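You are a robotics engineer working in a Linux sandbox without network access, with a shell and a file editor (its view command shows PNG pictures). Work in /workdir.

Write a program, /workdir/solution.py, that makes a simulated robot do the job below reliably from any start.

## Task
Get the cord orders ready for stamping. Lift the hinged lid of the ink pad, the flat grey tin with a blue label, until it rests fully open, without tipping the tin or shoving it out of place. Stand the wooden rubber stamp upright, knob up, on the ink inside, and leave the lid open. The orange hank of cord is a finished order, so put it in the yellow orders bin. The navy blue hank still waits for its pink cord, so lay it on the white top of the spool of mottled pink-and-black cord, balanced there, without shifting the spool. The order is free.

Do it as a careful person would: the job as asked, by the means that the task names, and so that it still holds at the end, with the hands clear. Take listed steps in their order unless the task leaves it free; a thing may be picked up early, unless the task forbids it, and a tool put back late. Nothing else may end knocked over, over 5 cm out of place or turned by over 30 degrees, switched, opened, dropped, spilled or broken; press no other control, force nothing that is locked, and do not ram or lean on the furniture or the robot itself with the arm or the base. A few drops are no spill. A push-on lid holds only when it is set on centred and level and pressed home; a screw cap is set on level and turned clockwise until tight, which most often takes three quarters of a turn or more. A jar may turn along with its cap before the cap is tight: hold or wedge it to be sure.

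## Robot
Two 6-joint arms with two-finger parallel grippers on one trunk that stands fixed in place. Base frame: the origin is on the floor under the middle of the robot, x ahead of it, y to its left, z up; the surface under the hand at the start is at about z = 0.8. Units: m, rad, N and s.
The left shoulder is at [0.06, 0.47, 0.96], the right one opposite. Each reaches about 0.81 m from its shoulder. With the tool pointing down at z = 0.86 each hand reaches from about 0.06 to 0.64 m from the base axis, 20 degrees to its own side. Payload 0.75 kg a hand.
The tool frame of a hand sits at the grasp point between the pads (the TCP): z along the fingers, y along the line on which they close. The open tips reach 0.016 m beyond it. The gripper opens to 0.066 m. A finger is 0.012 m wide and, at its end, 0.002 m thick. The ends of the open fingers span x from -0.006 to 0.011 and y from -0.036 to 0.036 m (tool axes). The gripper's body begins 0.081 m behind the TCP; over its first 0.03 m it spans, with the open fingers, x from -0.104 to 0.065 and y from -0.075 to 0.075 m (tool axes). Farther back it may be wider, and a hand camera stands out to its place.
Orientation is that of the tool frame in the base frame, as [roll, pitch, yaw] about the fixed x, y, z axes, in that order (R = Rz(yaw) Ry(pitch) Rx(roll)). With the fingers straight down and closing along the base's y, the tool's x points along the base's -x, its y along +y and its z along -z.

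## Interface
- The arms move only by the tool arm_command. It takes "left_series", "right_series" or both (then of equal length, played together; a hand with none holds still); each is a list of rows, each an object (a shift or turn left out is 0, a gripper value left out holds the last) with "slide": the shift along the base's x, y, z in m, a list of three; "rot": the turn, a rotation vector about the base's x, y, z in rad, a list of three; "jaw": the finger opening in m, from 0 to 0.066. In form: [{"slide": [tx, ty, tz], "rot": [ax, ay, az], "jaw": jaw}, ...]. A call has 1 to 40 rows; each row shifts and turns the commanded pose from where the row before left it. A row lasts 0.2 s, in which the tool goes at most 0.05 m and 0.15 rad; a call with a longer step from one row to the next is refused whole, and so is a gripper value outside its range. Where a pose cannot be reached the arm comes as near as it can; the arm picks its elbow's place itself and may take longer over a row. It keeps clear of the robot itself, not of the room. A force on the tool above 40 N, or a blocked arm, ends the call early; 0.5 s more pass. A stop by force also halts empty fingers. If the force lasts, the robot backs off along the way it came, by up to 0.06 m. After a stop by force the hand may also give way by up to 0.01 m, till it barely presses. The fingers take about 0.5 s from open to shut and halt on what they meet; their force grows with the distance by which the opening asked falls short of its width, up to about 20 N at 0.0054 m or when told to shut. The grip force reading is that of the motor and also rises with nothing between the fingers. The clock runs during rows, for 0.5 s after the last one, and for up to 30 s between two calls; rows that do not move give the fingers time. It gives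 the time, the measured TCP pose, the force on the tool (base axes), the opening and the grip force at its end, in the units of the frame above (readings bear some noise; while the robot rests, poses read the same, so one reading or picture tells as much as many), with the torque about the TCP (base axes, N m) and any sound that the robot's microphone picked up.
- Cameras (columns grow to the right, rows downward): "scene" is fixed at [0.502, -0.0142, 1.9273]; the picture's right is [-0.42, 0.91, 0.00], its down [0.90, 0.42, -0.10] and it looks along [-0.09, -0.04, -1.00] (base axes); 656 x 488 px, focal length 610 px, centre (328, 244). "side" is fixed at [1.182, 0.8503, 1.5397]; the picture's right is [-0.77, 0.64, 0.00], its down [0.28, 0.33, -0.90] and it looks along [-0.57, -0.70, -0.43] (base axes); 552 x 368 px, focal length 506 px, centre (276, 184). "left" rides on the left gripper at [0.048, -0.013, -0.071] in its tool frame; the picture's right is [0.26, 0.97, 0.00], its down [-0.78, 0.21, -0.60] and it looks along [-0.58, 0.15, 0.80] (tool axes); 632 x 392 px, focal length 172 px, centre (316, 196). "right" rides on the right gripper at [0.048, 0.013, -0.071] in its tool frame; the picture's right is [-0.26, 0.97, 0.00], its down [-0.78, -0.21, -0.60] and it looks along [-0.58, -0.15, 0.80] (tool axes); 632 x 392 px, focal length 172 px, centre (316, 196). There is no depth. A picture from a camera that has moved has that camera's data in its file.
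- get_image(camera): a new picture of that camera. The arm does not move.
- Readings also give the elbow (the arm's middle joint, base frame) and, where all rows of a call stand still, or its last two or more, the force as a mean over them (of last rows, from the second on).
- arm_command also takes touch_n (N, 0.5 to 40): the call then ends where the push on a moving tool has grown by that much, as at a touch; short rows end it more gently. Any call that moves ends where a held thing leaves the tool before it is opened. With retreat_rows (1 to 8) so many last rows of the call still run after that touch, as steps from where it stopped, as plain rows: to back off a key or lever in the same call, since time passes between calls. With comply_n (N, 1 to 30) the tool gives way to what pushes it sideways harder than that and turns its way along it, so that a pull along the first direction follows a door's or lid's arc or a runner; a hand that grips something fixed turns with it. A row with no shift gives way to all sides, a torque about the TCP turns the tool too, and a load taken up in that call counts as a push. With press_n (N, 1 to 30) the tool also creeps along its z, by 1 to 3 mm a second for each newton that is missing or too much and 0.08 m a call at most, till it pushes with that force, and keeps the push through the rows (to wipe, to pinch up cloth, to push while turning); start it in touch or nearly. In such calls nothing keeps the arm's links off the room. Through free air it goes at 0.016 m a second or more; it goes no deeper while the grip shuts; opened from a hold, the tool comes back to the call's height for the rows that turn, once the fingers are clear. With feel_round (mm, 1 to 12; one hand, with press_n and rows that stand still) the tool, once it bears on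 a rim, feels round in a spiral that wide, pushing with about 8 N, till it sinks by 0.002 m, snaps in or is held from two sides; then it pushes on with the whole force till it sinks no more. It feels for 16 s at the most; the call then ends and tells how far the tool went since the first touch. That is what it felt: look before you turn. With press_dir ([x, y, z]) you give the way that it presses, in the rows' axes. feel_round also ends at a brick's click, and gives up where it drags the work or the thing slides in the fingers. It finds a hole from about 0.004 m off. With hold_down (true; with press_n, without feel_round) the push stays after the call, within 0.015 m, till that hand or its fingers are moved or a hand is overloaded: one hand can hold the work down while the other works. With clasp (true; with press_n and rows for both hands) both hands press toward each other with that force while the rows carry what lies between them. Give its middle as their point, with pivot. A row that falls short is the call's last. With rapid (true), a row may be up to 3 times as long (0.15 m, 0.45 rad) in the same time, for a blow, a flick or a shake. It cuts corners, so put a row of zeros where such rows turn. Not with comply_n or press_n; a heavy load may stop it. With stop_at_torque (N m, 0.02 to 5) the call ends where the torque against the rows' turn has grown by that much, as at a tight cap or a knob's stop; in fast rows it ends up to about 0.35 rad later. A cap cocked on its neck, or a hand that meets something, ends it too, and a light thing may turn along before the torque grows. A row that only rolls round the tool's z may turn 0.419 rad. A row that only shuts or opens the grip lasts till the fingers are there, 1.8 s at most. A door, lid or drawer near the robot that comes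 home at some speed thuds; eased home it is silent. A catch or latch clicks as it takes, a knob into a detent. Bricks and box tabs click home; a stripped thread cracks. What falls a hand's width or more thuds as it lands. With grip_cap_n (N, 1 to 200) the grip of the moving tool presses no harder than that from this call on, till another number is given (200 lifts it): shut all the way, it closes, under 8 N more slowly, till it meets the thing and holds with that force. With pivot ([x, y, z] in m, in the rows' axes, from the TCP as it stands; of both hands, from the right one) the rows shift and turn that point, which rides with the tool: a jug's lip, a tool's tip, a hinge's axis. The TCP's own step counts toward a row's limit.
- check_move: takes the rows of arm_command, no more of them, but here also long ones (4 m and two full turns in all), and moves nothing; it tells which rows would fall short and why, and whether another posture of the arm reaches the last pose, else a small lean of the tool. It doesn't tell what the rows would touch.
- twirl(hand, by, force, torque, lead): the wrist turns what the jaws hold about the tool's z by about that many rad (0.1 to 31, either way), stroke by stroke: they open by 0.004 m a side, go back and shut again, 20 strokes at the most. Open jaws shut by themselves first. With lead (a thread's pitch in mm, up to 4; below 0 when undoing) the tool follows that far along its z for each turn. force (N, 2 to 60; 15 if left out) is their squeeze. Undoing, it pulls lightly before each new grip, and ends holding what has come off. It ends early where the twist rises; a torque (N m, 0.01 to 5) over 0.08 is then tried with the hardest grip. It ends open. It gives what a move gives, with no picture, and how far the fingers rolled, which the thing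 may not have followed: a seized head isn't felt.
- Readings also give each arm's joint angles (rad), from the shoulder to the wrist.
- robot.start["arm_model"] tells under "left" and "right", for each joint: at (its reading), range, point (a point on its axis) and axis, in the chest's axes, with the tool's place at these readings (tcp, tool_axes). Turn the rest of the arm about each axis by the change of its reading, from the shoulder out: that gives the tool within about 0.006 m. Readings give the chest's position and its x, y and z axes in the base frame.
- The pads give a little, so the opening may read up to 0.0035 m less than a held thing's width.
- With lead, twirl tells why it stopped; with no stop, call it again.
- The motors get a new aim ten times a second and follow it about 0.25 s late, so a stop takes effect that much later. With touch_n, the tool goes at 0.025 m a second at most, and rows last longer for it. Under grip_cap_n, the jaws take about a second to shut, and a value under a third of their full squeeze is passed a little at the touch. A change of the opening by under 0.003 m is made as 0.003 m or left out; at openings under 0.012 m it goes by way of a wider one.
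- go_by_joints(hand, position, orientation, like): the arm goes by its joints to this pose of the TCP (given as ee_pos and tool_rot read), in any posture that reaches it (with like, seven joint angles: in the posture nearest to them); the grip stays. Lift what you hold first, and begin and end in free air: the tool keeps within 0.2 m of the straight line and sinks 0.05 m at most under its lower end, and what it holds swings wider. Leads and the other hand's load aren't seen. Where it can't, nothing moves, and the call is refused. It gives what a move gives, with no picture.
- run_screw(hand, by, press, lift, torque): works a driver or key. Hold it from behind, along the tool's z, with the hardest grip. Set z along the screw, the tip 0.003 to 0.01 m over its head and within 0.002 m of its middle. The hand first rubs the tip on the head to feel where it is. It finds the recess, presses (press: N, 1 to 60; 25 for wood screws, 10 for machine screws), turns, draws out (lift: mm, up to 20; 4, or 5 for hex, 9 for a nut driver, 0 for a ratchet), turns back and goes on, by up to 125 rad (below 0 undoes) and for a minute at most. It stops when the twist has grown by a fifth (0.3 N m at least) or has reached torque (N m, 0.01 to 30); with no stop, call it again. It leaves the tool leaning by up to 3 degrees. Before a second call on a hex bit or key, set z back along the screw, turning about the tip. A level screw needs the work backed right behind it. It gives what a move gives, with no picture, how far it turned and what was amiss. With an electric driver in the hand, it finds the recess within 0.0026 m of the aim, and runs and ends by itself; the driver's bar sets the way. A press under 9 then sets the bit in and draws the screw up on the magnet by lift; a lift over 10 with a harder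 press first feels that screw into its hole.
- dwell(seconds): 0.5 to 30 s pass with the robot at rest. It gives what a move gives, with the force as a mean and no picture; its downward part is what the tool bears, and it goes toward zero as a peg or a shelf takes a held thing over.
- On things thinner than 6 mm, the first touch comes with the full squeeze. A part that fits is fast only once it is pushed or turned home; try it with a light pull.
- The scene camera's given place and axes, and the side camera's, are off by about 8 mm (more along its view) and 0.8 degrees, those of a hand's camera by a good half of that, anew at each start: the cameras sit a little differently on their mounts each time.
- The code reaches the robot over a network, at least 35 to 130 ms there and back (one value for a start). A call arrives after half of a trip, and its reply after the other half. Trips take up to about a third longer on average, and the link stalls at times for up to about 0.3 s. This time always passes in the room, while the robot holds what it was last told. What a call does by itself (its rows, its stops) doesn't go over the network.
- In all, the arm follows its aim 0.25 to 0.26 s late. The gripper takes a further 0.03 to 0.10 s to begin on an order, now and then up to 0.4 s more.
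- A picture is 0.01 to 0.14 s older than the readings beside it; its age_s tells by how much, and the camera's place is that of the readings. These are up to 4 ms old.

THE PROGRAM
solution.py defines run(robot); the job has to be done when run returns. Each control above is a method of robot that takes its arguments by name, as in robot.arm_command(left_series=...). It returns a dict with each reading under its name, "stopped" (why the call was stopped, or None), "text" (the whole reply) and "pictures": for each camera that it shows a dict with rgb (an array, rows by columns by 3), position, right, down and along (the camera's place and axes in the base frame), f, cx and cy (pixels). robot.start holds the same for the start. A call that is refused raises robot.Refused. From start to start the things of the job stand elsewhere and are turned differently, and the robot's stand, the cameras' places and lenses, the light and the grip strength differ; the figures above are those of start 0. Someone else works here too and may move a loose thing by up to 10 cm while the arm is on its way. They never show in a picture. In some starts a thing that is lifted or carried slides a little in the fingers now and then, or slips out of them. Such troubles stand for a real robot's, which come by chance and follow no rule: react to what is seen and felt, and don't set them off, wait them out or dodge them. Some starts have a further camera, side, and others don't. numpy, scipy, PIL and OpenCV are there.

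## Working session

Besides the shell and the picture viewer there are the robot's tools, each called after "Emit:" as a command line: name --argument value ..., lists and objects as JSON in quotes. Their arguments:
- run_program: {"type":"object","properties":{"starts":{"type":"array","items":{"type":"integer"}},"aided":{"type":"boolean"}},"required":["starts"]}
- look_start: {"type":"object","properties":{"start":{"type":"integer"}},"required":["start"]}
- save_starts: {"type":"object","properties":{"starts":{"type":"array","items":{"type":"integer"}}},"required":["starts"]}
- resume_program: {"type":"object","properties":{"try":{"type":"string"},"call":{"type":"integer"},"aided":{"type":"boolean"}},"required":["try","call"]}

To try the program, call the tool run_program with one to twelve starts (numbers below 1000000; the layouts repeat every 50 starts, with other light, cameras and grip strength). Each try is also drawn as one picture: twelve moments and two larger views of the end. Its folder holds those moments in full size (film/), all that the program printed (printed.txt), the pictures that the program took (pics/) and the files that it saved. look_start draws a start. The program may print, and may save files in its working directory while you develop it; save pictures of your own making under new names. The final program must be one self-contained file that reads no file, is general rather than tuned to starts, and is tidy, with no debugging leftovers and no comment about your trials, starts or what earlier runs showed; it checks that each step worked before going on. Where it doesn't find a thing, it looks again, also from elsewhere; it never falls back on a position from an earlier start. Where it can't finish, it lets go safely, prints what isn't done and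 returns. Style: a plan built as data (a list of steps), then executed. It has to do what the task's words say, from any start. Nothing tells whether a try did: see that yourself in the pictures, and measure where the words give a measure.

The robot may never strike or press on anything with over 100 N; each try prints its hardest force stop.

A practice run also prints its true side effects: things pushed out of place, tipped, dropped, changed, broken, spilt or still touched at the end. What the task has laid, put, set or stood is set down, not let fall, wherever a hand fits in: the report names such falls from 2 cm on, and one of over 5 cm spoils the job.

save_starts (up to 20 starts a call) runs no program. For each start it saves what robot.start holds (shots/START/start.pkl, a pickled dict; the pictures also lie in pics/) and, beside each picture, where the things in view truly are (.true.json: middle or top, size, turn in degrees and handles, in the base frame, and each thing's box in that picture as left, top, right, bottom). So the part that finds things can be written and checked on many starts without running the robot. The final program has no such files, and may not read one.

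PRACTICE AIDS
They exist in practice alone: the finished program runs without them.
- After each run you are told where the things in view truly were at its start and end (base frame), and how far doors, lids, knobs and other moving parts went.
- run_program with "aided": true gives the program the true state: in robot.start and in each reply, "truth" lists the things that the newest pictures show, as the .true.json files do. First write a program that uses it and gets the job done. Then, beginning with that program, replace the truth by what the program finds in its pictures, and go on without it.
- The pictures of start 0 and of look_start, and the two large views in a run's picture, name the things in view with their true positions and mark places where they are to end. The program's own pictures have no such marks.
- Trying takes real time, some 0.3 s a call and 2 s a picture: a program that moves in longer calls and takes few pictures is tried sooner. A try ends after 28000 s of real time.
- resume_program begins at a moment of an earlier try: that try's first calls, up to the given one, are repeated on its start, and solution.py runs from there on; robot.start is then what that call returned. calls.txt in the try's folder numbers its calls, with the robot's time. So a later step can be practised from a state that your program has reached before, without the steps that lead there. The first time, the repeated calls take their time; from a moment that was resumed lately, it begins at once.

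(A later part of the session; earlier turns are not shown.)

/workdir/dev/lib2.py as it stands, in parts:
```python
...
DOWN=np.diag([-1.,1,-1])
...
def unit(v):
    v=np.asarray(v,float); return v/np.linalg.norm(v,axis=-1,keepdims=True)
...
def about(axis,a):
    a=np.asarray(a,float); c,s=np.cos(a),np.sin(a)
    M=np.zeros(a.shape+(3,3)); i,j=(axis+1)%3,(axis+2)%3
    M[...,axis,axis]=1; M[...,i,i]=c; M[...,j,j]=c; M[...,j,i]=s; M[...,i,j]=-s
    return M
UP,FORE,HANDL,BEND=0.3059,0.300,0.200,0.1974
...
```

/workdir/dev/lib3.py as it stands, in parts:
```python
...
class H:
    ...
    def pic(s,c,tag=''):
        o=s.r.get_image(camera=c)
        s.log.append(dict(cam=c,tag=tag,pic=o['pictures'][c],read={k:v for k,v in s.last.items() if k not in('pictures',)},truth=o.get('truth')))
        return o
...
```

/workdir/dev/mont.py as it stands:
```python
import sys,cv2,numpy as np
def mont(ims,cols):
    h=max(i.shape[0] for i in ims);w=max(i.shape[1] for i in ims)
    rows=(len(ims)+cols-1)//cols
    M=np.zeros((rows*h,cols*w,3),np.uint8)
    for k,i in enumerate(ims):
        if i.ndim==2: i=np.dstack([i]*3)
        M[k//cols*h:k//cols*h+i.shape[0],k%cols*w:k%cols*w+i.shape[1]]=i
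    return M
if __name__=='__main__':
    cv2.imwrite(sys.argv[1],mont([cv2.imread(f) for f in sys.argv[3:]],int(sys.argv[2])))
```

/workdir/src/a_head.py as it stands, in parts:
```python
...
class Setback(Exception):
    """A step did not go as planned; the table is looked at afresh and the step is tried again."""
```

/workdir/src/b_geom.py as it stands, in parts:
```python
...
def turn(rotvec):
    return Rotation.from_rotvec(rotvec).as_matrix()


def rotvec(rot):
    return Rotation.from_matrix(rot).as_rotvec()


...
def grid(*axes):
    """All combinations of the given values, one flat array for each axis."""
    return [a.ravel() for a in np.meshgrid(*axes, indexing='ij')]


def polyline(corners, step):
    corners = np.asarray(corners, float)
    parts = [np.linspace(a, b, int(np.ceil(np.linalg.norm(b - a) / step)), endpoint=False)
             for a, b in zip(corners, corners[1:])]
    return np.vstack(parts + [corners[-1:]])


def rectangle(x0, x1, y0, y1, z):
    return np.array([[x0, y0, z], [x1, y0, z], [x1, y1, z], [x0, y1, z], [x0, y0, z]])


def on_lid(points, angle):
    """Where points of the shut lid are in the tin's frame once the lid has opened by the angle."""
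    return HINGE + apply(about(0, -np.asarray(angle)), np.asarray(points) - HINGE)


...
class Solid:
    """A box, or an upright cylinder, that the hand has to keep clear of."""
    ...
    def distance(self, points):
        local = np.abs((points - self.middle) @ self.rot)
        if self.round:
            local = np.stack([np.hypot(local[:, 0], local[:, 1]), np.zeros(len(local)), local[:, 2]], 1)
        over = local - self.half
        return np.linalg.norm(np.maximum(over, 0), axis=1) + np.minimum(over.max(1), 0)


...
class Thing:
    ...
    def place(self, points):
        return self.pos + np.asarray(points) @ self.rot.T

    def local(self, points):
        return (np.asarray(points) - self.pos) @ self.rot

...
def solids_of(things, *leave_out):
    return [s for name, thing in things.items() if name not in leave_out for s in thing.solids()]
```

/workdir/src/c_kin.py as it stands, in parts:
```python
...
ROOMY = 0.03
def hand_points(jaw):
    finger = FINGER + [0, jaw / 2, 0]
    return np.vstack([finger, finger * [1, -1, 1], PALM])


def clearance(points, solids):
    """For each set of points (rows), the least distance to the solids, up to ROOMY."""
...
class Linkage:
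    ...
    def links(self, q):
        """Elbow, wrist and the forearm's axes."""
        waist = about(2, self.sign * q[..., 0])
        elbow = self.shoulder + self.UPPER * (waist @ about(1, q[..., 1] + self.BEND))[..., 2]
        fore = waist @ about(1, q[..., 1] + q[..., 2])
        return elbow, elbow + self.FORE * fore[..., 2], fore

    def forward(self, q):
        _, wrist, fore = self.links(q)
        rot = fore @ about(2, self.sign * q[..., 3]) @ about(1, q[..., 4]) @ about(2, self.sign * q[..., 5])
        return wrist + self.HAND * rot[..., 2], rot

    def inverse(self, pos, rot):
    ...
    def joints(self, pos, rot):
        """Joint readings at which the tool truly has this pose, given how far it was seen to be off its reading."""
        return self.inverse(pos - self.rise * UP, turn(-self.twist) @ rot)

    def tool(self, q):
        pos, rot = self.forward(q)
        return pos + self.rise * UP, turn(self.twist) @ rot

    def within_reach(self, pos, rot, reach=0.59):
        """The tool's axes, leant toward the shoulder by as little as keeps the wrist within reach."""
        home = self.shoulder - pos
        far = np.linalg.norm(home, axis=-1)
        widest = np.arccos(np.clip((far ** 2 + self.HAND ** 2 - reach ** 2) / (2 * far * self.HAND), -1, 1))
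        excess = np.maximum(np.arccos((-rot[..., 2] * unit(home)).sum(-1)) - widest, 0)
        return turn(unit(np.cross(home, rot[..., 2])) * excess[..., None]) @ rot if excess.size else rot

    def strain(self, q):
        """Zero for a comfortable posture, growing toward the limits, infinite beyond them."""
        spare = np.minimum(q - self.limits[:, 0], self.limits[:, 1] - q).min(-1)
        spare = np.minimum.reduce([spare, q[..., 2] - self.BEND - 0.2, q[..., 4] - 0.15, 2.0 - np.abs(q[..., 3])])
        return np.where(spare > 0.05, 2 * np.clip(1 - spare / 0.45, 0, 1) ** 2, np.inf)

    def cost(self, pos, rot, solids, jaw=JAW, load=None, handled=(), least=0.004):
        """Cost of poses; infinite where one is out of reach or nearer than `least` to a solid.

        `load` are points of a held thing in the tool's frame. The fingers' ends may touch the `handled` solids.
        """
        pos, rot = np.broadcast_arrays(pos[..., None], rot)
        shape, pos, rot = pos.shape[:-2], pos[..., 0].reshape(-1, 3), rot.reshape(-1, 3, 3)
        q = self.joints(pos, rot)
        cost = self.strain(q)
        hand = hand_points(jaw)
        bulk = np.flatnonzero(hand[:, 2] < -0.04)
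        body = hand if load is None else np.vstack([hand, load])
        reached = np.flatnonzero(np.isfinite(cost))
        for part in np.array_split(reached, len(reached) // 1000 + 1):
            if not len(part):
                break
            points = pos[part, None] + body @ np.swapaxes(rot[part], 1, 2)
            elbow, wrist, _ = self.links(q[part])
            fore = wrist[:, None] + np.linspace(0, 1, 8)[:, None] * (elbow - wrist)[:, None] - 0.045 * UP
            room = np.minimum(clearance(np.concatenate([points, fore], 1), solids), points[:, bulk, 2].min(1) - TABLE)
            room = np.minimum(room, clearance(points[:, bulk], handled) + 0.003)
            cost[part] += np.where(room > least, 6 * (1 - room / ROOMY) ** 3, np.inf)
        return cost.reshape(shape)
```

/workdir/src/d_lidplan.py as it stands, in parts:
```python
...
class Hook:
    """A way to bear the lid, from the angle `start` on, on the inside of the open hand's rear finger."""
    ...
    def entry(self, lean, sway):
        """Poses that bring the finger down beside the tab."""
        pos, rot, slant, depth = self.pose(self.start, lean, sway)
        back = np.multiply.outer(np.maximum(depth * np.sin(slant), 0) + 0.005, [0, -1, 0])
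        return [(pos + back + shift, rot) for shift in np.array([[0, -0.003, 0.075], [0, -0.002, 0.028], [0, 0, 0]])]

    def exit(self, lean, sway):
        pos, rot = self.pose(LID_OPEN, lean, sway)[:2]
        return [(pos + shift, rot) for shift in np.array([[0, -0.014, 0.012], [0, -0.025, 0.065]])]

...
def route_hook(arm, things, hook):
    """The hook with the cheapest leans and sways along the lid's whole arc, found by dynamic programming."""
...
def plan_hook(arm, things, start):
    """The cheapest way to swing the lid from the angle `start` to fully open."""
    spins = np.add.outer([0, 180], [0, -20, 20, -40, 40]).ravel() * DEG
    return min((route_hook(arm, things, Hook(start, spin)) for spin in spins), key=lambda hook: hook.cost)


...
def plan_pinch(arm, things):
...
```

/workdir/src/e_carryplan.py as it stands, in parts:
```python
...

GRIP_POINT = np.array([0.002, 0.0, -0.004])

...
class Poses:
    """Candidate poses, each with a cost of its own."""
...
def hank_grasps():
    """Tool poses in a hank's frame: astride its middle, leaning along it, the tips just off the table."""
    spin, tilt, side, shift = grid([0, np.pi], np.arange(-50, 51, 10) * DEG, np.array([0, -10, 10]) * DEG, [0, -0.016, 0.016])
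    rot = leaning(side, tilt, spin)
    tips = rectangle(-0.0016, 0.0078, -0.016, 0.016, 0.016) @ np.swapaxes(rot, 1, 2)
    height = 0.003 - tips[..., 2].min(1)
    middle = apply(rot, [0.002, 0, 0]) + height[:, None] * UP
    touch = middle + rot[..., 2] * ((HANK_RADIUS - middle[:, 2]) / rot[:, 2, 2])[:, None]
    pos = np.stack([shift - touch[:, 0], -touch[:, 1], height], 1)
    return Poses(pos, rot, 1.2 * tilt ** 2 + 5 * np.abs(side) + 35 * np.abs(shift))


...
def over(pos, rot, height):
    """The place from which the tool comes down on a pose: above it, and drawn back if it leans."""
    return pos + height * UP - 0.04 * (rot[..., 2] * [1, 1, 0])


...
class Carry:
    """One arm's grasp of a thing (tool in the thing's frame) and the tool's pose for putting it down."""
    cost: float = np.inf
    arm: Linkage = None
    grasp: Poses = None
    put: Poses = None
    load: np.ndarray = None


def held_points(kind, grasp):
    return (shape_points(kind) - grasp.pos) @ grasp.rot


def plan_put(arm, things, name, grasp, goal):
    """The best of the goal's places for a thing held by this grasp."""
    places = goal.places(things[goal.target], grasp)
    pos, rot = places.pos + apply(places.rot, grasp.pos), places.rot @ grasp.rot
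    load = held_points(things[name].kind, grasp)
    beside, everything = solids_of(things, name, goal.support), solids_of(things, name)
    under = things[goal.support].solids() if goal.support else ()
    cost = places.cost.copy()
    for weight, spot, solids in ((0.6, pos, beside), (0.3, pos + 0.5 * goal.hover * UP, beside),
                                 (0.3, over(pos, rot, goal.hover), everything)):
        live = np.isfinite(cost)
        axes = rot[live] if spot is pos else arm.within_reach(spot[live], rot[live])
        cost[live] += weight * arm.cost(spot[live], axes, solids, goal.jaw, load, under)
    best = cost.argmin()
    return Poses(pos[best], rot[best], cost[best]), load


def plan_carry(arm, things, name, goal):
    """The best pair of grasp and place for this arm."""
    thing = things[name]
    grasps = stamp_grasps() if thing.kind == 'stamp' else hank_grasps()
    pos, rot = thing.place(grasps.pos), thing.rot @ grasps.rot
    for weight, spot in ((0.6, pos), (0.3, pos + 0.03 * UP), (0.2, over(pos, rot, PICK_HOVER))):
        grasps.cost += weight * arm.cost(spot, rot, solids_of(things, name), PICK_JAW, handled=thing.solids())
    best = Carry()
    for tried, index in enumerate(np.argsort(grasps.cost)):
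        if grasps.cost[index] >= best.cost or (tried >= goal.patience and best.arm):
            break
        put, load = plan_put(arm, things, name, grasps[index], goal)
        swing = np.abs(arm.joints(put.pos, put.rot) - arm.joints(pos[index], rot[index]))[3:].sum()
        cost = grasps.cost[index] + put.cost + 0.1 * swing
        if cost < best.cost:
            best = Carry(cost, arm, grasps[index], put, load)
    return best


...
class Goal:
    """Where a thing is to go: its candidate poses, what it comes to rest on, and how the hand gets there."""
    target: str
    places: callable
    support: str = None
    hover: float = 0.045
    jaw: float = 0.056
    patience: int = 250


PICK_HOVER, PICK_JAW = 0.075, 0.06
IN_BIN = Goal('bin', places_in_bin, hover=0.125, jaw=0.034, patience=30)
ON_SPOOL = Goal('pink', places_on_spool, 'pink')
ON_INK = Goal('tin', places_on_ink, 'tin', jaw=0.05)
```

View /tmp/m.png

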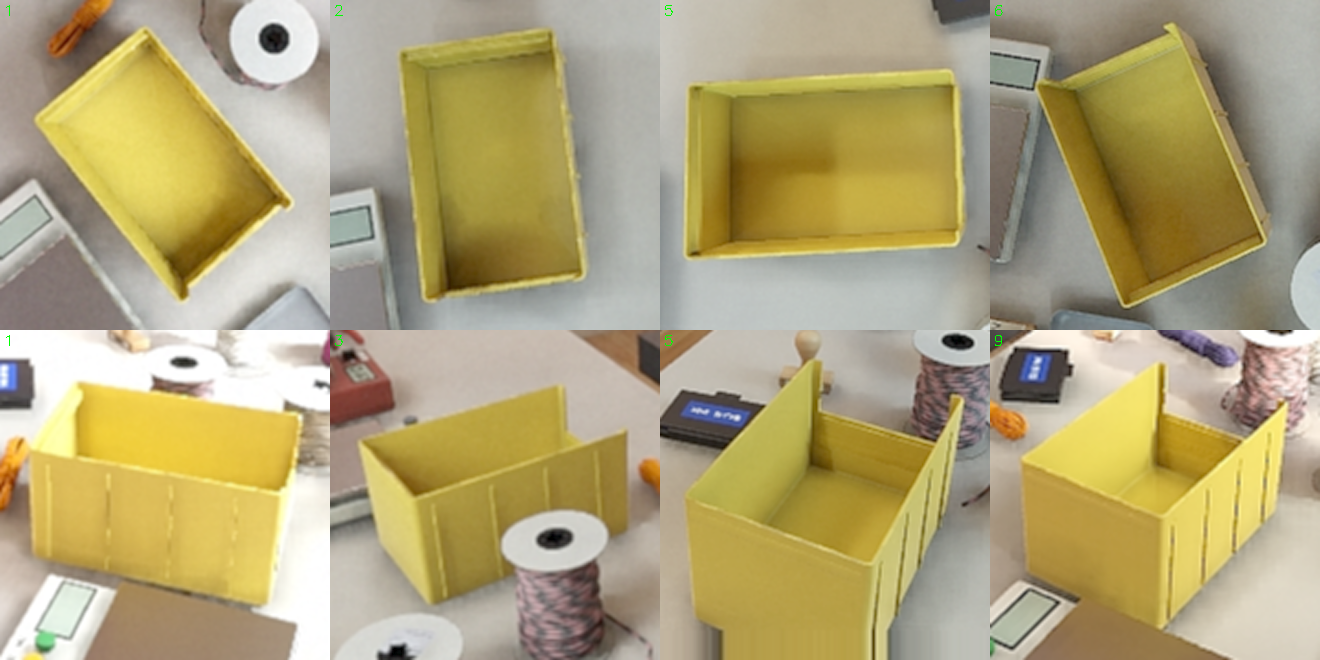

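```bash
cd /workdir/src; python3 - <<'EOF'
s=open('c_kin.py').read()
a=s.index("    def cost(self")
s=s[:a]+'''    def room(self, q, solids, jaw, load=None, handled=()):
        """How far the arm keeps from the solids and the table in each posture.

        `load` are points of a held thing in the tool's frame. The fingers' ends may touch the `handled` solids.
        """
        hand = hand_points(jaw)
        bulk = np.flatnonzero(hand[:, 2] < -0.04)
        pos, rot = self.tool(q)
        points = pos[:, None] + (hand if load is None else np.vstack([hand, load])) @ np.swapaxes(rot, 1, 2)
        elbow, wrist, _ = self.links(q)
        fore = wrist[:, None] + np.linspace(0, 1, 8)[:, None] * (elbow - wrist)[:, None] - 0.045 * UP
        return np.minimum.reduce([clearance(np.concatenate([points, fore], 1), solids), points[:, bulk, 2].min(1) - TABLE,
                                  clearance(points[:, bulk], handled) + 0.003])

    def cost(self, pos, rot, solids, jaw=JAW, load=None, handled=()):
        """Cost of poses; infinite where one is out of reach or all but touches something."""
        q = self.joints(pos, rot)
        cost = self.strain(q.reshape(-1, 6))
        reached = np.flatnonzero(np.isfinite(cost))
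        for first in range(0, len(reached), 1000):
            part = reached[first:first + 1000]
            room = self.room(q.reshape(-1, 6)[part], solids, jaw, load, handled)
            cost[part] += np.where(room > 0.004, 6 * (1 - room / ROOMY) ** 3, np.inf)
        return cost.reshape(q.shape[:-1])


'''
open('c_kin.py','w').write(s)
s=open('e_carryplan.py').read()
s=s.replace("np.array([0, -10, 10]) * DEG, [0, -0.016, 0.016])","np.arange(-20, 21, 10) * DEG, [0, -0.016, 0.016])").replace("rectangle(-0.0016, 0.0078, -0.016, 0.016, 0.016)","rectangle(-0.0016, 0.0078, -PICK_JAW / 2, PICK_JAW / 2, 0.016)").replace("height = 0.003 - tips","height = TIP_GAP - tips").replace("5 * np.abs(side)","(side / (10 * DEG)) ** 2")
s=s.replace("PICK_HOVER, PICK_JAW = 0.075, 0.06\n","").replace("GRIP_POINT = ","PICK_HOVER, PICK_JAW, TIP_GAP = 0.075, 0.052, 0.003\nGRIP_POINT = ")
s=s.replace('''def plan_put(arm, things, name, grasp, goal):
    """The best of the goal's places for a thing held by this grasp."""''','''def plan_put(arm, things, name, grasp, goal, like=None):
    """The best of the goal's places for a thing held by this grasp, if possible with the tool's axes `like`."""''').replace("    cost = places.cost.copy()\n","    cost = places.cost + unlike(rot, like)\n")
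s=s.replace('''def plan_carry(arm, things, name, goal):
    """The best pair of grasp and place for this arm."""''','''def plan_carry(arm, things, name, goal, like=None):
    """The best pair of grasp and place for this arm, if possible with the tool's axes `like` at the grasp."""''').replace('''    for weight, spot in ((0.6, pos), (0.3, pos + 0.03''','''    grasps.cost += unlike(rot, like)
    for weight, spot in ((0.6, pos), (0.3, pos + 0.03''')
s=s.replace('''def held_points''','''def unlike(rot, like):
    return 0 if like is None else np.minimum(6 * np.linalg.norm(rot - like, axis=(1, 2)), 1.5)


def held_points''')
s=s.replace('''    return pos + height * UP - 0.04 * (rot[..., 2] * [1, 1, 0])
''','''    return pos + height * UP - 0.03 * (rot[..., 2] * [1, 1, 0])
''')
s=s.replace('''    jaw: float = 0.056
''','''    jaw: float = 0.056
    press: float = 0.012
''').replace("hover=0.125, jaw=0.034","hover=0.125, jaw=0.034, press=0")
s+='''def plan_relay(arms, things, name, goal):
    """A carry to a free spot of the table from which one of the arms can take the thing on to its goal."""
    x, y = grid(np.arange(0.33, 0.46, 0.03), np.arange(-0.24, 0.25, 0.04))
    spots = np.stack([x, y, np.full(len(x), TABLE)], 1)
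    others = [thing for key, thing in things.items() if key != name]
    free = np.min([solid.distance(spots) for thing in others for solid in thing.solids()], 0)
    best = Carry()
    for taker in arms:
        far = np.linalg.norm(spots - taker.shoulder, axis=1)
        for index in np.argsort(np.abs(far - 0.5) / 3 - np.minimum(free, 0.13))[:4]:
            for yaw in np.arctan2(*(spots[index] - taker.shoulder)[1::-1]) + np.array([0, -0.7, 0.7]):
                stop = Thing(things[name].kind, spots[index], yaw)
                onward = plan_carry(taker, {**things, name: stop}, name, goal).cost
                if free[index] < 0.075 or onward > best.cost - 1:
                    continue
                places = Poses(np.tile(stop.pos, (2, 1)), about(2, [yaw, yaw + np.pi]), np.zeros(2))
                halt = Goal(None, lambda *_, places=places: places)
                for giver in arms:
                    carry = plan_carry(giver, things, name, halt)
                    if carry.cost + onward < best.cost:
                        best = replace(carry, cost=carry.cost + onward)
    return best


'''
s=s.replace('''    load: np.ndarray = None

''','''    load: np.ndarray = None
    goal: 'Goal' = None

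''').replace("Carry(cost, arm, grasps[index], put, load)","Carry(cost, arm, grasps[index], put, load, goal)").replace("goal.places(things[goal.target], grasp)","goal.places(things.get(goal.target), grasp)")
open('e_carryplan.py','w').write(s)
EOF
cat > f_vision.py <<'EOF'
# ---------------------------------------------------------------- pictures, and fitting outlines to them

def sample(image, uv):
    return ndi.map_coordinates(image, [uv[..., 1], uv[..., 0]], order=1, mode='nearest')


def orthonormal(rot):
    u, _, v = np.linalg.svd(rot)
    return u @ v


class View:
    """A picture with its camera. `free` marks the pixels that the robot's own fingers and load leave in sight."""

    def __init__(self, picture):
        self.rgb = picture['rgb'].astype(np.float32)
        self.pos = np.array(picture['position'], float)
        self.rot = orthonormal(np.array([picture['right'], picture['down'], picture['along']], float).T)
        self.focal, self.centre = picture['f'], np.array([picture['cx'], picture['cy']]) - 0.5
        self.free = np.pad(np.ones(np.array(self.rgb.shape[:2]) - 6, np.float32), 3)
        self.tones = {}

    def pixels(self, local):
        return self.centre + self.focal * local[..., :2] / np.maximum(local[..., 2:], 0.004)

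    def project(self, points):
        return self.pixels((points - self.pos) @ self.rot)

    def hit(self, uv, height):
        """Where the rays through these pixels meet a level plane."""
        ray = np.concatenate([(uv - self.centre) / self.focal, np.ones(np.shape(uv)[:-1] + (1,))], -1) @ self.rot.T
        return self.pos + ray * (height - self.pos[2]) / ray[..., 2:]

    def tone(self, name):
        """A grey picture in which things of the named colour are darker than their surroundings."""
        if not self.tones:
            red, green, blue = np.moveaxis(ndi.gaussian_filter(self.rgb, (0.7, 0.7, 0)), 2, 0)
            scale = 255 / (red + green + blue + 60)
            self.tones = dict(dark=green, black=np.maximum.reduce([red, green, blue]), white=-blue,
                              blue=(red - blue) * scale, wood=(blue - red) * scale * 2,
                              orange=(green - red) * scale, yellow=(blue - green) * scale)
        return self.tones[name]


@dataclass
class Outline:
    """Convex parts whose joint silhouette shows in a tone, and parts that may hide some of it."""
    tone: str
    parts: list
    hidden_by: list = field(default_factory=list)


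def trace(outline, project, spacing):
    """Samples along the silhouette, as mixes of the parts' corners, and their outward normals in the picture."""
    hulls = []
    for part in outline.parts + outline.hidden_by:
        uv = project(part)
        order = cv2.convexHull(uv.astype(np.float32), returnPoints=False).ravel()
        side = np.roll(uv[order], -1, 0) - uv[order]
        length = np.linalg.norm(side, axis=1) + 1e-9
        hulls.append((order, uv[order], side, length, side[:, ::-1] * [1, -1] / length[:, None]))
    first = np.cumsum([0] + [len(part) for part in outline.parts])
    mixes, normals = [], []
    for k, (order, corners, side, length, normal) in enumerate(hulls[:len(outline.parts)]):
        ends = np.cumsum(length)
        along = np.arange(spacing / 2, ends[-1], max(spacing, ends[-1] / 300))
        i = np.searchsorted(ends, along)
        share = 1 - (ends[i] - along) / length[i]
        uv = corners[i] + share[:, None] * side[i]
        seen = np.ones(len(uv), bool)
        for _, others, _, _, facing in hulls[:k] + hulls[k + 1:]:
            seen &= (uv @ facing.T - (others * facing).sum(1)).max(1) > 0.3
        mix = np.zeros((len(uv), first[-1]))
        mix[np.arange(len(uv)), first[k] + order[i]] = 1 - share
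        mix[np.arange(len(uv)), first[k] + np.roll(order, -1)[i]] += share
        mixes.append(mix[seen])
        normals.append(normal[i][seen])
    return np.vstack(mixes), np.vstack(normals)


def find_edges(image, uv, normals, reach):
    """How far along each normal the picture brightens most, and by how much."""
    steps = np.arange(-reach - 1, reach + 1.01, 0.5)
    profile = sample(image, uv[:, None] + steps[:, None] * normals[:, None])
    rise = profile[:, 2:] - profile[:, :-2]
    k, rows = np.clip(rise.argmax(1), 1, len(steps) - 4), np.arange(len(uv))
    before, peak, after = rise[rows, k - 1], rise[rows, k], rise[rows, k + 1]
    return steps[k + 1] + np.clip(0.25 * (before - after) / np.minimum(before - 2 * peak + after, -1e-6), -0.5, 0.5), peak


class Fit:
    """Fits outlines to a view. The state is the camera's shift and turn about a pivot, and a lid's angle.

    `model(angle, eye)` gives the outlines in the frame of `thing`, as seen from `eye`.
    """

    def __init__(self, view, model, thing, pivot, spacing=4):
        self.view, self.model, self.thing, self.pivot, self.spacing = view, model, thing, pivot, spacing

    def camera(self, state):
        swing = turn(state[3:6])
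        pos = self.pivot + state[:3] + swing @ (self.view.pos - self.pivot)
        return self.thing.local(pos), self.thing.rot.T @ swing @ self.view.rot

    def samples(self, state):
        """For each outline: its tone, its samples as a function of the state, and their normals."""
        eye, axes = self.camera(state)
        found = []
        for k, outline in enumerate(self.model(state[6], eye)):
            mix, normals = trace(outline, lambda points: self.view.pixels((points - eye) @ axes), self.spacing)
            points = [mix @ np.vstack(self.model(state[6] + d, eye)[k].parts) for d in (0, 0.001)]
            found.append((self.view.tone(outline.tone), points[0], (points[1] - points[0]) / 0.001, normals))
        return found

    def search(self, state, radius, step, width):
        """The level shift within `radius` that gives the outlines the most contrast: (contrast, state)."""
        eye, axes = self.camera(state)
        x, y = grid(*[np.arange(-radius, radius + step / 2, step)] * 2)
        shifts = np.stack([x, y, 0 * x], 1)
        score = 0
        for image, points, _, normals in self.samples(state):
            uv = self.view.pixels((points - eye - (shifts @ self.thing.rot)[:, None]) @ axes)
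            outer, inner = uv + width * normals, uv - width * normals
            contrast = np.tanh((sample(image, outer) - sample(image, inner)) / 30)
            score = score + (contrast * sample(self.view.free, outer) * sample(self.view.free, inner)).sum(1)
        return score.max(), state + np.r_[shifts[score.argmax()], np.zeros(4)]

    def refine(self, state, mean, spread, reaches):
        """Robust fit to the nearest edges: the state, the share of the outline that matches, and its length in sight."""
        for reach in reaches:
            images, points, rates, normals = zip(*self.samples(state))
            eye, axes = self.camera(state)
            uv = [self.view.pixels((p - eye) @ axes) for p in points]
            offset, strength = np.hstack([find_edges(*args, reach) for args in zip(images, uv, normals)])
            points, rates, normals, uv = map(np.vstack, (points, rates, normals, uv))
            seen = np.minimum(*(sample(self.view.free, uv + s * reach * normals) for s in (-0.7, 0.7))) > 0.99
            trust, angle = np.clip(strength / 6 - 0.25, 0, 1) * seen, state[6]

            def miss(trial):
                eye, axes = self.camera(trial)
                return ((self.view.pixels((points + (trial[6] - angle) * rates - eye) @ axes) - uv) * normals).sum(1) - offset

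            for _ in range(3):
                error = miss(state)
                slope = np.stack([(miss(state + d * 1e-3) - error) * 1e3 for d in np.diag(spread)], 1)
                weight = 2 * trust / (1 + (3 * error / reach) ** 2) / max(reach / 2, 1) ** 2
                hessian = slope.T @ (slope * weight[:, None]) + np.eye(7)
                state = state - spread * np.linalg.solve(hessian, slope.T @ (weight * error) + (state - mean) / spread)
        matched = (np.abs(miss(state)) < reach / 2) & (trust > 0.3)
        return state, matched.sum() / max(seen.sum(), 1), seen.sum() * self.spacing


def box(x0, x1, y0, y1, z0, z1):
    return np.vstack([rectangle(x0, x1, y0, y1, z)[:4] for z in (z0, z1)])


def rings(profile, count=24):
    """Points of a turned shape about the z axis, from (height, radius) pairs."""
    angle = np.arange(count) * 2 * np.pi / count
    return np.vstack([np.stack([r * np.cos(angle), r * np.sin(angle), np.full(count, z)], 1) for z, r in profile])


def tin_model(angle, eye):
    base = box(-0.055, 0.055, -0.038, 0.034, 0, 0.0155)
    barrel = box(-0.039, 0.039, 0.034, 0.038, 0.015, 0.019)
    lid, tab, label = (on_lid(part, angle) for part in (
        box(-0.055, 0.055, -0.038, 0.034, 0.0155, LID_TOP), box(-0.015, 0.015, -0.048, -0.038, 0.016, 0.0185),
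        rectangle(-0.0357, 0.0357, -0.0174, 0.0134, LID_TOP)[:4]))
    ink = rectangle(-0.052, 0.052, -0.035, 0.031, INK_TOP)[:4]
    outlines = [Outline('dark', [base, barrel, lid, tab]), Outline('blue', [label]), Outline('blue', [ink], [lid])]
    facing = unit(on_lid(eye, -angle) - LID_TOP * UP)[2]
    return outlines[:1] + outlines[1:2] * int(facing > 0.15) + outlines[2:] * int(facing < 0.5)


def finger_model(angle, eye):
    """The ends of the open fingers in the tool's frame; the rest of them only hides."""
    ends = [np.array([[0.0078, 0, 0.016], [-0.0016, 0, 0.016], [0.0078, 0.0026, 0.016], [-0.0141, 0.0033, -0.02],
                      [0.0134, 0.013, -0.01]]) + [0, JAW / 2, 0]]
    return [Outline('black', ends + [ends[0] * [1, -1, 1]], finger_bodies(JAW, root=True))]


def finger_bodies(jaw, root=False):
    end = [[0.0134, 0.013, -0.009], [-0.0141, 0.0033, -0.019]] if root else [[0.009, 0, 0.017], [-0.003, 0, 0.017], [0.009, 0.004, 0.017]]
    body = np.array(end + [[-0.024, 0.005, -0.045], [0.02, 0.005, -0.045], [0.019, 0.036, -0.038], [0.02, 0.044, -0.05],
                           [0.02, 0.044, -0.062], [-0.024, 0.044, -0.062], [-0.026, 0.003, -0.09], [0.018, 0.003, -0.07]])
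    body += [0, jaw / 2, 0]
    return [body, body * [1, -1, 1]]


def hand_camera_mount(picture, hand):
    """Where a hand's camera really sits in the tool's frame, from how it sees the open fingertips."""
    side = 1 if hand == 'left' else -1
    view = View(picture)
    view.pos = np.array([0.048, -0.013 * side, -0.071])
    view.rot = orthonormal(np.array([[0.256 * side, 0.9667, 0], [-0.7757, 0.2055 * side, -0.5968],
                                     [-0.5769, 0.1527 * side, 0.8024]]).T)
    fit = Fit(view, finger_model, Thing('hand', np.zeros(3)), view.pos, spacing=2.5)
    _, state = max((fit.search(np.r_[0, 0, z, 0, 0, 0, 0], 0.0105, 0.0015, 2.5) for z in np.arange(-0.012, 0.0121, 0.002)),
                   key=lambda found: found[0])
    state, _, _ = fit.refine(state, 0, np.array([0.004] * 3 + [0.003] * 3 + [1]), (4, 3, 2, 1.5))
    return fit.camera(state)


EOF
cat > h_arm.py <<'EOF'
# ---------------------------------------------------------------- moving an arm

class Link:
    """The robot's interface, and its latest readings."""

    def __init__(self, robot):
        self.robot, self.reading = robot, robot.start

    def command(self, hand, rows, **options):
        try:
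            self.reading = self.robot.arm_command(**{hand + '_series': rows}, **options)
        except self.robot.Refused as refusal:
            raise Setback(f'a move was refused: {refusal}') from refusal
        return self.reading['stopped']

    def picture(self, camera):
        return self.robot.get_image(camera=camera)['pictures'][camera]


class Arm(Linkage):
    """One arm. Its joints stick, so each is commanded ahead of its aim by its friction (`lead`)."""

    def __init__(self, link, hand):
        super().__init__(link.reading, hand)
        self.link, self.lead = link, np.zeros(6)
        self.mount = hand_camera_mount(link.reading['pictures'][hand], hand)

    @property
    def width(self):
        return self.link.reading[self.hand + '_grip_width']

    @property
    def q(self):
        reading = self.link.reading
        rot = Rotation.from_euler('xyz', reading[self.hand + '_tool_rot']).as_matrix()
        return self.inverse(np.array(reading[self.hand + '_ee_pos']), rot)

    @property
    def pose(self):
        return self.tool(self.q)

    def view(self, load=None):
        """A picture by the hand's camera, placed by the readings alone, with the fingers and the load masked."""
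        view = View(self.link.picture(self.hand))
        view.pos, view.rot = self.mount
        for body in finger_bodies(self.width) + ([] if load is None else [load]):
            corners = np.clip(view.project(body), -3000, 3000).round().astype(np.int32)
            cv2.fillConvexPoly(view.free, cv2.convexHull(corners), 0)
        view.free = cv2.erode(view.free, np.ones((5, 5)))
        pos, rot = self.forward(self.q)
        view.pos, view.rot = pos + rot @ view.pos, rot @ view.rot
        return view

    def friction(self, q):
        out = np.linalg.norm((self.links(q)[1] - self.shoulder)[:2])
        return np.array([0.003, 0.010 + 0.026 * out, 0.010, 0.0035, 0.0055, 0.003])

    def play(self, path, **options):
        """Goes through the postures. Says whether an asked-for touch ended the move; any other stop is a setback."""
        start = mark = self.q
        lead, poses = self.lead, [self.forward(start + self.lead)]
        for q in path:
            moving = np.abs(q - mark) > 0.0015
            lead, mark = np.where(moving, np.sign(q - mark) * self.friction(q), lead), np.where(moving, q, mark)
            poses.append(self.forward(q + lead))
        rows = []
        for (pos0, rot0), (pos1, rot1) in zip(poses, poses[1:]):
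            slide, swing = pos1 - pos0, rotvec(rot1 @ rot0.T)
            count = int(max(np.linalg.norm(slide) / 0.049, np.linalg.norm(swing) / 0.148)) + 1
            rows += [dict(slide=(slide / count).tolist(), rot=(swing / count).tolist())] * count
        for first in range(0, len(rows), 40):
            stopped = self.link.command(self.hand, rows[first:first + 40], **options)
            if stopped:
                self.lead = np.zeros(6)
                if 'touch_n' in options and 'as was asked' in stopped:
                    return True
                raise Setback(f'the {self.hand} arm stopped: {stopped}')
        now, limit = self.q, self.friction(self.q)
        self.lead = np.where((now - start) * np.sign(lead) > 0.004, lead, np.clip(lead + path[-1] - now, -limit, limit))
        return False

    def aim(self, pos, rot):
        q = self.joints(pos, self.within_reach(pos, rot, 0.6))
        return np.clip(q, self.limits[:, 0] + 0.03, self.limits[:, 1] - 0.03)

    def line(self, pos, rot, step=0.015, **options):
        pos0, rot0 = self.pose
        swing = rotvec(rot @ rot0.T)
        count = int(max(np.linalg.norm(pos - pos0) / step, np.linalg.norm(swing) / 0.08)) + 1
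        share = np.arange(1, count + 1)[:, None] / count
        return self.play(self.aim(pos0 + share * (pos - pos0), turn(share * swing) @ rot0), **options)

    def reach(self, pos, rot, step=0.015, tolerance=0.002):
        """Goes straight to a pose and makes up what the joints fall short by."""
        for _ in range(4):
            self.line(pos, rot, step)
            step = min(step, 0.006)
            if np.linalg.norm(self.pose[0] - pos) < tolerance:
                return
        if np.linalg.norm(self.pose[0] - pos) > 0.008:
            raise Setback(f'the {self.hand} arm does not get to its aim')

    def travel(self, pos, rot, solids, load=None):
        """Goes to a pose by the joints, over the lowest of a few ways that keeps clear of the solids."""
        ends = [self.pose, (pos, self.within_reach(pos, rot))]
        solids = solids + [Solid(np.array([0.5, 0, TABLE]), np.eye(3), (2, 2, 0))]
        options = []
        for level in (0, 0.9, 0.94, 0.98, 1.02, 1.06, 1.12):
            lifted = [(np.r_[p[:2], max(p[2], level)], r) for p, r in ends]
            stops = [self.q] + [self.aim(p, self.within_reach(p, r)) for p, r in lifted] + [self.aim(*ends[1])]
            pace = np.array([0.06, 0.06, 0.08, 0.1, 0.1, 0.13])
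            path = polyline(np.array(stops) / pace, 1.0) * pace
            room = self.room(path, solids, self.width, load)
            options.append((min(room.min() - min(room[0], room[-1], 0.022), -0.002), -level, path))
        self.play(max(options, key=lambda option: option[:2])[2][1:])

    def touch_down(self, pos, rot, early):
        """Goes down toward a pose until it feels a touch; one more than `early` above the pose is a setback."""
        for _ in range(4):
            before = self.pose[0][2]
            if not self.line(pos, rot, 0.004, touch_n=3.5):
                return False
            if self.pose[0][2] - pos[2] < early:
                return True
            if before - self.pose[0][2] < 0.001:
                break
        raise Setback(f'the {self.hand} hand met something on its way down')

    def grip(self, jaw, **options):
        self.link.command(self.hand, [dict(jaw=jaw)], **options)


EOF
cat > i_job.py <<'EOF'
# ---------------------------------------------------------------- the job

class Job:
    def __init__(self, robot):
        self.link = Link(robot)
        self.arms = [Arm(self.link, hand) for hand in HANDS]
        self.things = {}

    def park(self):
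        for arm in self.arms:
            spot = np.array([0.25, arm.shoulder[1], 1.1])
            if np.linalg.norm(arm.pose[0] - spot) > 0.04:
                arm.travel(spot, DOWN, solids_of(self.things))

    def carry(self, name, goal):
        plan = min((plan_carry(arm, self.things, name, goal) for arm in self.arms), key=lambda plan: plan.cost)
        if plan.cost > 10:
            relay = plan_relay(self.arms, self.things, name, goal)
            plan = relay if relay.cost + 3 < plan.cost else plan
        if not plan.arm:
            raise Setback(f'no way to carry the {name} was found')
        self.put(name, self.take(name, plan))

    def grasp_pose(self, name, plan):
        return self.things[name].place(plan.grasp.pos), self.things[name].rot @ plan.grasp.rot

    def take(self, name, plan):
        arm = plan.arm
        arm.grip(JAW)
        for _ in range(3):
            pos, rot = self.grasp_pose(name, plan)
            arm.travel(over(pos, rot, PICK_HOVER), rot, solids_of(self.things))
            self.look(arm, name)
            plan = plan_carry(arm, self.things, name, plan.goal, like=rot)
            if not plan.arm:
                raise Setback(f'the {name} is out of reach after all')
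            if np.linalg.norm(rotvec(self.grasp_pose(name, plan)[1] @ rot.T)) < 0.3:
                break
        pos, rot = self.grasp_pose(name, plan)
        arm.reach(pos + 0.035 * UP, rot)
        self.look(arm, name)
        arm.grip(PICK_JAW)
        pos, rot = self.grasp_pose(name, plan)
        arm.reach(pos + 0.028 * UP, rot, 0.006)
        if self.things[name].kind == 'hank':
            arm.line(pos + 0.012 * UP, rot, 0.006)
            if arm.touch_down(pos - 0.016 * UP, rot, early=0.024):
                arm.rise += pos[2] - TIP_GAP - arm.pose[0][2]
        arm.reach(pos, rot, 0.006, 0.0015)
        arm.grip(0)
        if not 0.02 < arm.width < 0.036:
            raise Setback(f'the fingers did not close on the {name}')
        arm.line(over(pos, rot, 0.04), rot, 0.01)
        return plan

    def put(self, name, plan):
        arm, goal, put = plan.arm, plan.goal, plan.put
        arm.travel(over(put.pos, put.rot, goal.hover), put.rot, solids_of(self.things, name), plan.load)
        if goal.target:
            self.look(arm, goal.target, plan.load)
            put, _ = plan_put(arm, self.things, name, plan.grasp, goal, like=put.rot)
            if not np.isfinite(put.cost):
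                raise Setback(f'no way to put the {name} down was found')
        arm.reach(over(put.pos, put.rot, goal.hover), arm.within_reach(over(put.pos, put.rot, goal.hover), put.rot))
        arm.reach(put.pos + 0.5 * goal.hover * UP, put.rot, 0.012)
        arm.line(put.pos + 0.014 * UP, put.rot, 0.008)
        arm.touch_down(put.pos - goal.press * UP, put.rot, early=goal.press + 0.011)
        arm.grip(max(goal.jaw, arm.width + 0.012))
        arm.line(put.pos + 0.5 * goal.hover * UP, put.rot, 0.008)
        arm.line(over(put.pos, put.rot, goal.hover + 0.02), put.rot)
        rot = put.rot @ plan.grasp.rot.T
        self.things[name] = Thing(self.things[name].kind, put.pos - rot @ plan.grasp.pos, np.arctan2(rot[1, 0], rot[0, 0]))

    def in_tin(self, pose):
        return self.things['tin'].place(pose[0]), self.things['tin'].rot @ pose[1]

    def open_lid(self):
        lid = self.things['tin'].lid
        arm, hook = min(((arm, plan_hook(arm, self.things, lid)) for arm in self.arms), key=lambda way: way[1].cost)
        if lid < 10 * DEG and hook.cost > 2.5:
            other, pinch = min(((arm, plan_pinch(arm, self.things)) for arm in self.arms), key=lambda way: way[1].cost)
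            if pinch.cost + 2 < hook.cost:
                return self.raise_lid(other, pinch)
        if not np.isfinite(hook.cost):
            raise Setback('no way to open the lid was found')
        self.swing_lid(arm, hook)

    def swing_lid(self, arm, hook):
        arm.grip(JAW)
        arm.travel(*self.in_tin(hook.entry(hook.leans[0], hook.sways[0])[0]), solids_of(self.things))
        self.look(arm, 'tin')
        hook = route_hook(arm, self.things, Hook(self.things['tin'].lid, hook.spin))
        if not np.isfinite(hook.cost):
            raise Setback('the lid is out of reach after all')
        hover, near, beside = hook.entry(hook.leans[0], hook.sways[0])
        arm.line(*self.in_tin(hover))
        arm.reach(*self.in_tin(near))
        self.look(arm, 'tin')
        arm.reach(*self.in_tin(near), 0.006)
        arm.reach(*self.in_tin(beside), 0.006, 0.0012)
        self.look(arm, 'tin')
        arm.reach(*self.in_tin(hook.along(hook.start)), 0.003, 0.0012)
        arm.play(arm.aim(*self.in_tin(hook.along(np.arange(LID_OPEN + 1.5 * DEG, hook.start, -2.5 * DEG)[::-1]))))
        self.things['tin'].lid = LID_OPEN
        for pose in hook.exit(hook.leans[-1], hook.sways[-1]):
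            arm.line(*self.in_tin(pose), 0.008)
        self.look(arm, 'tin')

    def raise_lid(self, arm, pinch):
        arm.grip(JAW)
        pos, rot = pinch.along(0.0)
        arm.travel(*self.in_tin((pos + 0.07 * UP, rot)), solids_of(self.things))
        self.look(arm, 'tin')
        arm.reach(*self.in_tin((pos + 0.07 * UP, rot)))
        arm.reach(*self.in_tin((pos + [0, -0.002, 0.028], rot)))
        self.look(arm, 'tin')
        arm.grip(pinch.jaw)
        arm.reach(*self.in_tin((pos + [0, -0.004, 0.02], rot)), 0.006)
        arm.reach(*self.in_tin((pos + [0, -0.003, 0], rot)), 0.005, 0.0012)
        self.look(arm, 'tin')
        arm.reach(*self.in_tin((pos, rot)), 0.003, 0.001)
        arm.grip(0, grip_cap_n=4)
        if not 0.024 < arm.width < 0.034:
            raise Setback('the fingers did not close on the tab')
        arm.play(arm.aim(*self.in_tin(pinch.along(np.linspace(0, pinch.lift, 21)[1:]))))
        arm.grip(pinch.jaw, grip_cap_n=200)
        self.things['tin'].lid = pinch.lift
        pos, rot = self.in_tin(pinch.along(pinch.lift))
        arm.line(pos + 0.06 * UP, rot, 0.01)


EOF
cd ..; cat > dev/x_aided.py <<'EOF'
import pickle
np.set_printoptions(precision=3,suppress=True,linewidth=170)
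LOG=[]; SHOTS=[]
def note(*a): LOG.append(' '.join(str(x) for x in a)); open('notes.txt','w').write('\n'.join(LOG)+'\n')
TN={'ink pad':('tin','tin'),'rubber stamp':('stamp','stamp'),'orange hank of cord':('orange','hank'),'navy blue hank of cord':('navy','hank'),'order bin':('bin','bin'),'pink camouflage cord spool':('pink','spool'),'white cord spool':('white','spool')}
TRUE={}
def take_truth(o):
    T=o.get('truth') or []
    if isinstance(T,dict): T=T['things']
    for t in T: TRUE[t['name']]=t
def true_things():
    W={}
    for n,(k,kind) in TN.items():
        if n in TRUE:
            t=TRUE[n]; W[k]=Thing(kind,np.array(t['centre'][:2]+[t['foot_top_z'][0] if kind=='hank' and t['foot_top_z'][0]>.85 else .8]),np.radians(t['yaw']+(90 if k=='bin' else 0)))
    if "ink pad's lid" in TRUE: W['tin'].lid=max(TRUE["ink pad's lid"]['now'],0)*DEG
    return W
def picture(self,camera):
    o=self.robot.get_image(camera=camera); take_truth(o); return o['pictures'][camera]
Link.picture=picture
_cmd=Link.command
def command(self,hand,rows,**k):
    s=_cmd(self,hand,rows,**k)
    if s or 'jaw' in rows[0] or self.reading.get('sound'): note('   cmd',hand,rows[0].get('jaw',''),k,'->',(s or '')[:60],'pos',self.reading[hand+'_ee_pos'],'w',self.reading[hand+'_grip_width'],'F',self.reading[hand+'_contact_force'],self.reading.get('sound',''))
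    return s
Link.command=command
def keep(tag,view,arm=None,**k):
    SHOTS.append(dict(tag=tag,rgb=view.rgb.astype(np.uint8),pos=view.pos,rot=view.rot,focal=view.focal,centre=view.centre,free=view.free>0,true=dict(TRUE),tool=arm and arm.forward(arm.q),hand=arm and arm.hand,mount=arm and arm.mount,width=arm and arm.width,**k))
def dump(): pickle.dump(SHOTS,open('shots.pkl','wb'))
EOF
cat > dev/x_aided1.py <<'EOF'
def look(self,arm,name,load=None):
    view=arm.view(load); keep(name,view,arm,load=load); thing=self.things[name]
    if name!='tin' or load is not None or thing.lid>2:
        W=true_things()
        if name!='tin' and np.linalg.norm(W[name].pos-thing.pos)>.02: note('MOVED',name); self.things[name]=W[name]
        return
    fit=Fit(view,tin_model,thing,arm.forward(arm.q)[0])
    x=np.r_[0,0,arm.rise,arm.twist,thing.lid]
    _,x=fit.search(x,.03,.003,5)
    x,q,n=fit.refine(x,np.r_[0,0,0,0,0,0,thing.lid],np.array([.02,.02,.01,.06,.06,.06,.1 if thing.lid>.1 else .005]),(8,5,3,2,2))
    note('  tin',np.round(x[:3]*1e3,1),np.round(x[3:]/DEG,1),round(q,2),n)
    arm.rise,arm.twist=x[2],x[3:6]; thing.lid=x[6] if thing.lid>.1 else 0
    for t in self.things.values(): t.pos=t.pos-[x[0],x[1],0]
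Job.look=look
def survey(self):
    self.park(); keep('scene',View(self.link.picture('scene'))); self.things=true_things()
    note('survey',*['%s %s %s|'%(n[:6],t['centre'],t.get('now',(t.get('yaw'),t.get('tilt')))) for n,t in TRUE.items() if n in TN or 'lid' in n])
    for a in self.arms: a.rise,a.twist=0.,np.zeros(3)
Job.survey=survey
def run(robot):
    take_truth(robot.start); job=Job(robot); job.things=true_things()
    def step(tag,f):
        note('==',tag,job.link.reading['time_s'])
        try: f()
        except Setback as s:
            note('SETBACK',s)
            for a in job.arms: a.grip(JAW,grip_cap_n=200)
        job.survey()
    try:
        job.survey()
        step('orange',lambda:job.carry('orange',IN_BIN)); job.things.pop('orange',0)
        step('navy',lambda:job.carry('navy',ON_SPOOL))
        for i in range(2):
            if job.things['tin'].lid<125*DEG: step('lid',job.open_lid)
        step('stamp',lambda:job.carry('stamp',ON_INK))
    finally: dump()
EOF
cat > dev/build.sh <<'EOF'
#!/bin/sh
cd /workdir; cat src/[a-z]_*.py "$@" > solution.py; python3 -m py_compile solution.py
EOF
chmod +x dev/build.sh; dev/build.sh dev/x_aided.py dev/x_aided1.py
cat > /tmp/t.py <<'EOF'
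import sys,time; sys.path.insert(0,'dev'); import T
ns={}; exec(open('dev/lib2.py').read(),ns)
exec(open('solution.py').read())
D=[]
for s in range(35):
    d=T.start(s)
    for h in HANDS:
        p,R=hand_camera_mount(d['pictures'][h],h); p0,R0,q=ns['calib_mount'](d['pictures'][h],h)
        D.append(np.r_[(p-p0)*1e3,rotvec(R@R0.T)/DEG])
D=np.array(D); print(D.mean(0),D.std(0),np.abs(D).max(0))
EOF
python3 /tmp/t.py
```

```text
[-0.108  0.057  0.341 -0.008 -0.014  0.021] [0.635 0.608 1.868 0.056 0.022 0.124] [ 4.303  3.506 12.1    0.308  0.075  0.808]
```

```bash
cd /workdir; cat >> /tmp/t.py <<'EOF'
bad=[i for i in range(70) if np.abs(D[i,:3]).max()>.7]; print([(i//2,HANDS[i%2],D[i,:3].round(1).tolist()) for i in bad])
from mont import mont
ims=[]
for i in bad[:4]:
    s,h=i//2,HANDS[i%2]; pic=T.start(s)['pictures'][h]; im=(255*(pic['rgb'][...,::-1]/255)**.6).astype(np.uint8); im=cv2.resize(im,None,fx=2,fy=2,interpolation=cv2.INTER_CUBIC)
    for (p,R),col in((hand_camera_mount(pic,h),(0,0,255)),(ns['calib_mount'](pic,h)[:2],(0,255,0))):
        v=View(pic); v.pos,v.rot=p,R; o=finger_model(0,0)[0]; mix,n=trace(o,v.project,4)
        for u in v.project(mix@np.vstack(o.parts)): cv2.circle(im,tuple(np.round(u*2+.5).astype(int)),1,col,-1)
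    ims.append(im[200:560,330:1000])
cv2.imwrite('/tmp/m.png',mont(ims,2))
EOF
python3 /tmp/t.py
```

```text
[-0.108  0.057  0.341 -0.008 -0.014  0.021] [0.635 0.608 1.868 0.056 0.022 0.124] [ 4.303  3.506 12.1    0.308  0.075  0.808]
[(0, 'left', [-1.9, 3.5, 6.8]), (1, 'left', [-4.3, -2.2, 12.1]), (30, 'left', [-2.6, 3.0, 7.7])]
```

View /tmp/m.png

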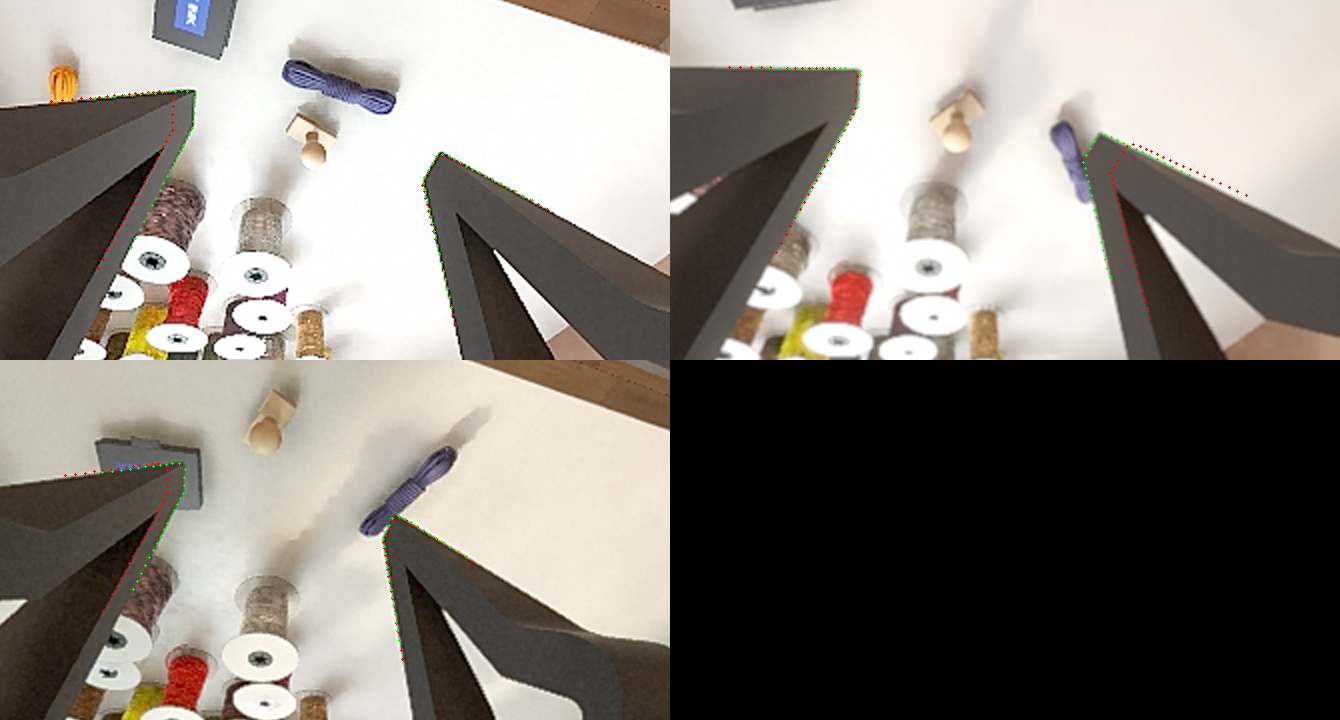

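```bash
cd /workdir; python3 - <<'EOF'
s=open('src/f_vision.py').read()
s=s.replace("def search(self, state, radius, step, width):","def search(self, state, radius, step, width, plenty=30):").replace("sample(image, inner)) / 30)","sample(image, inner)) / plenty)").replace("0.0105, 0.0015, 2.5) for z","0.0105, 0.0015, 2.5, 120) for z")
open('src/f_vision.py','w').write(s)
EOF
dev/build.sh dev/x_aided.py dev/x_aided1.py; python3 /tmp/t.py 2>&1 | head -2
```

```text
[-0.013  0.048  0.069 -0.006 -0.014  0.015] [0.266 0.427 0.923 0.051 0.018 0.106] [2.201 3.583 7.702 0.34  0.054 0.857]
[(17, 'left', [-2.2, 3.6, 7.7])]
```

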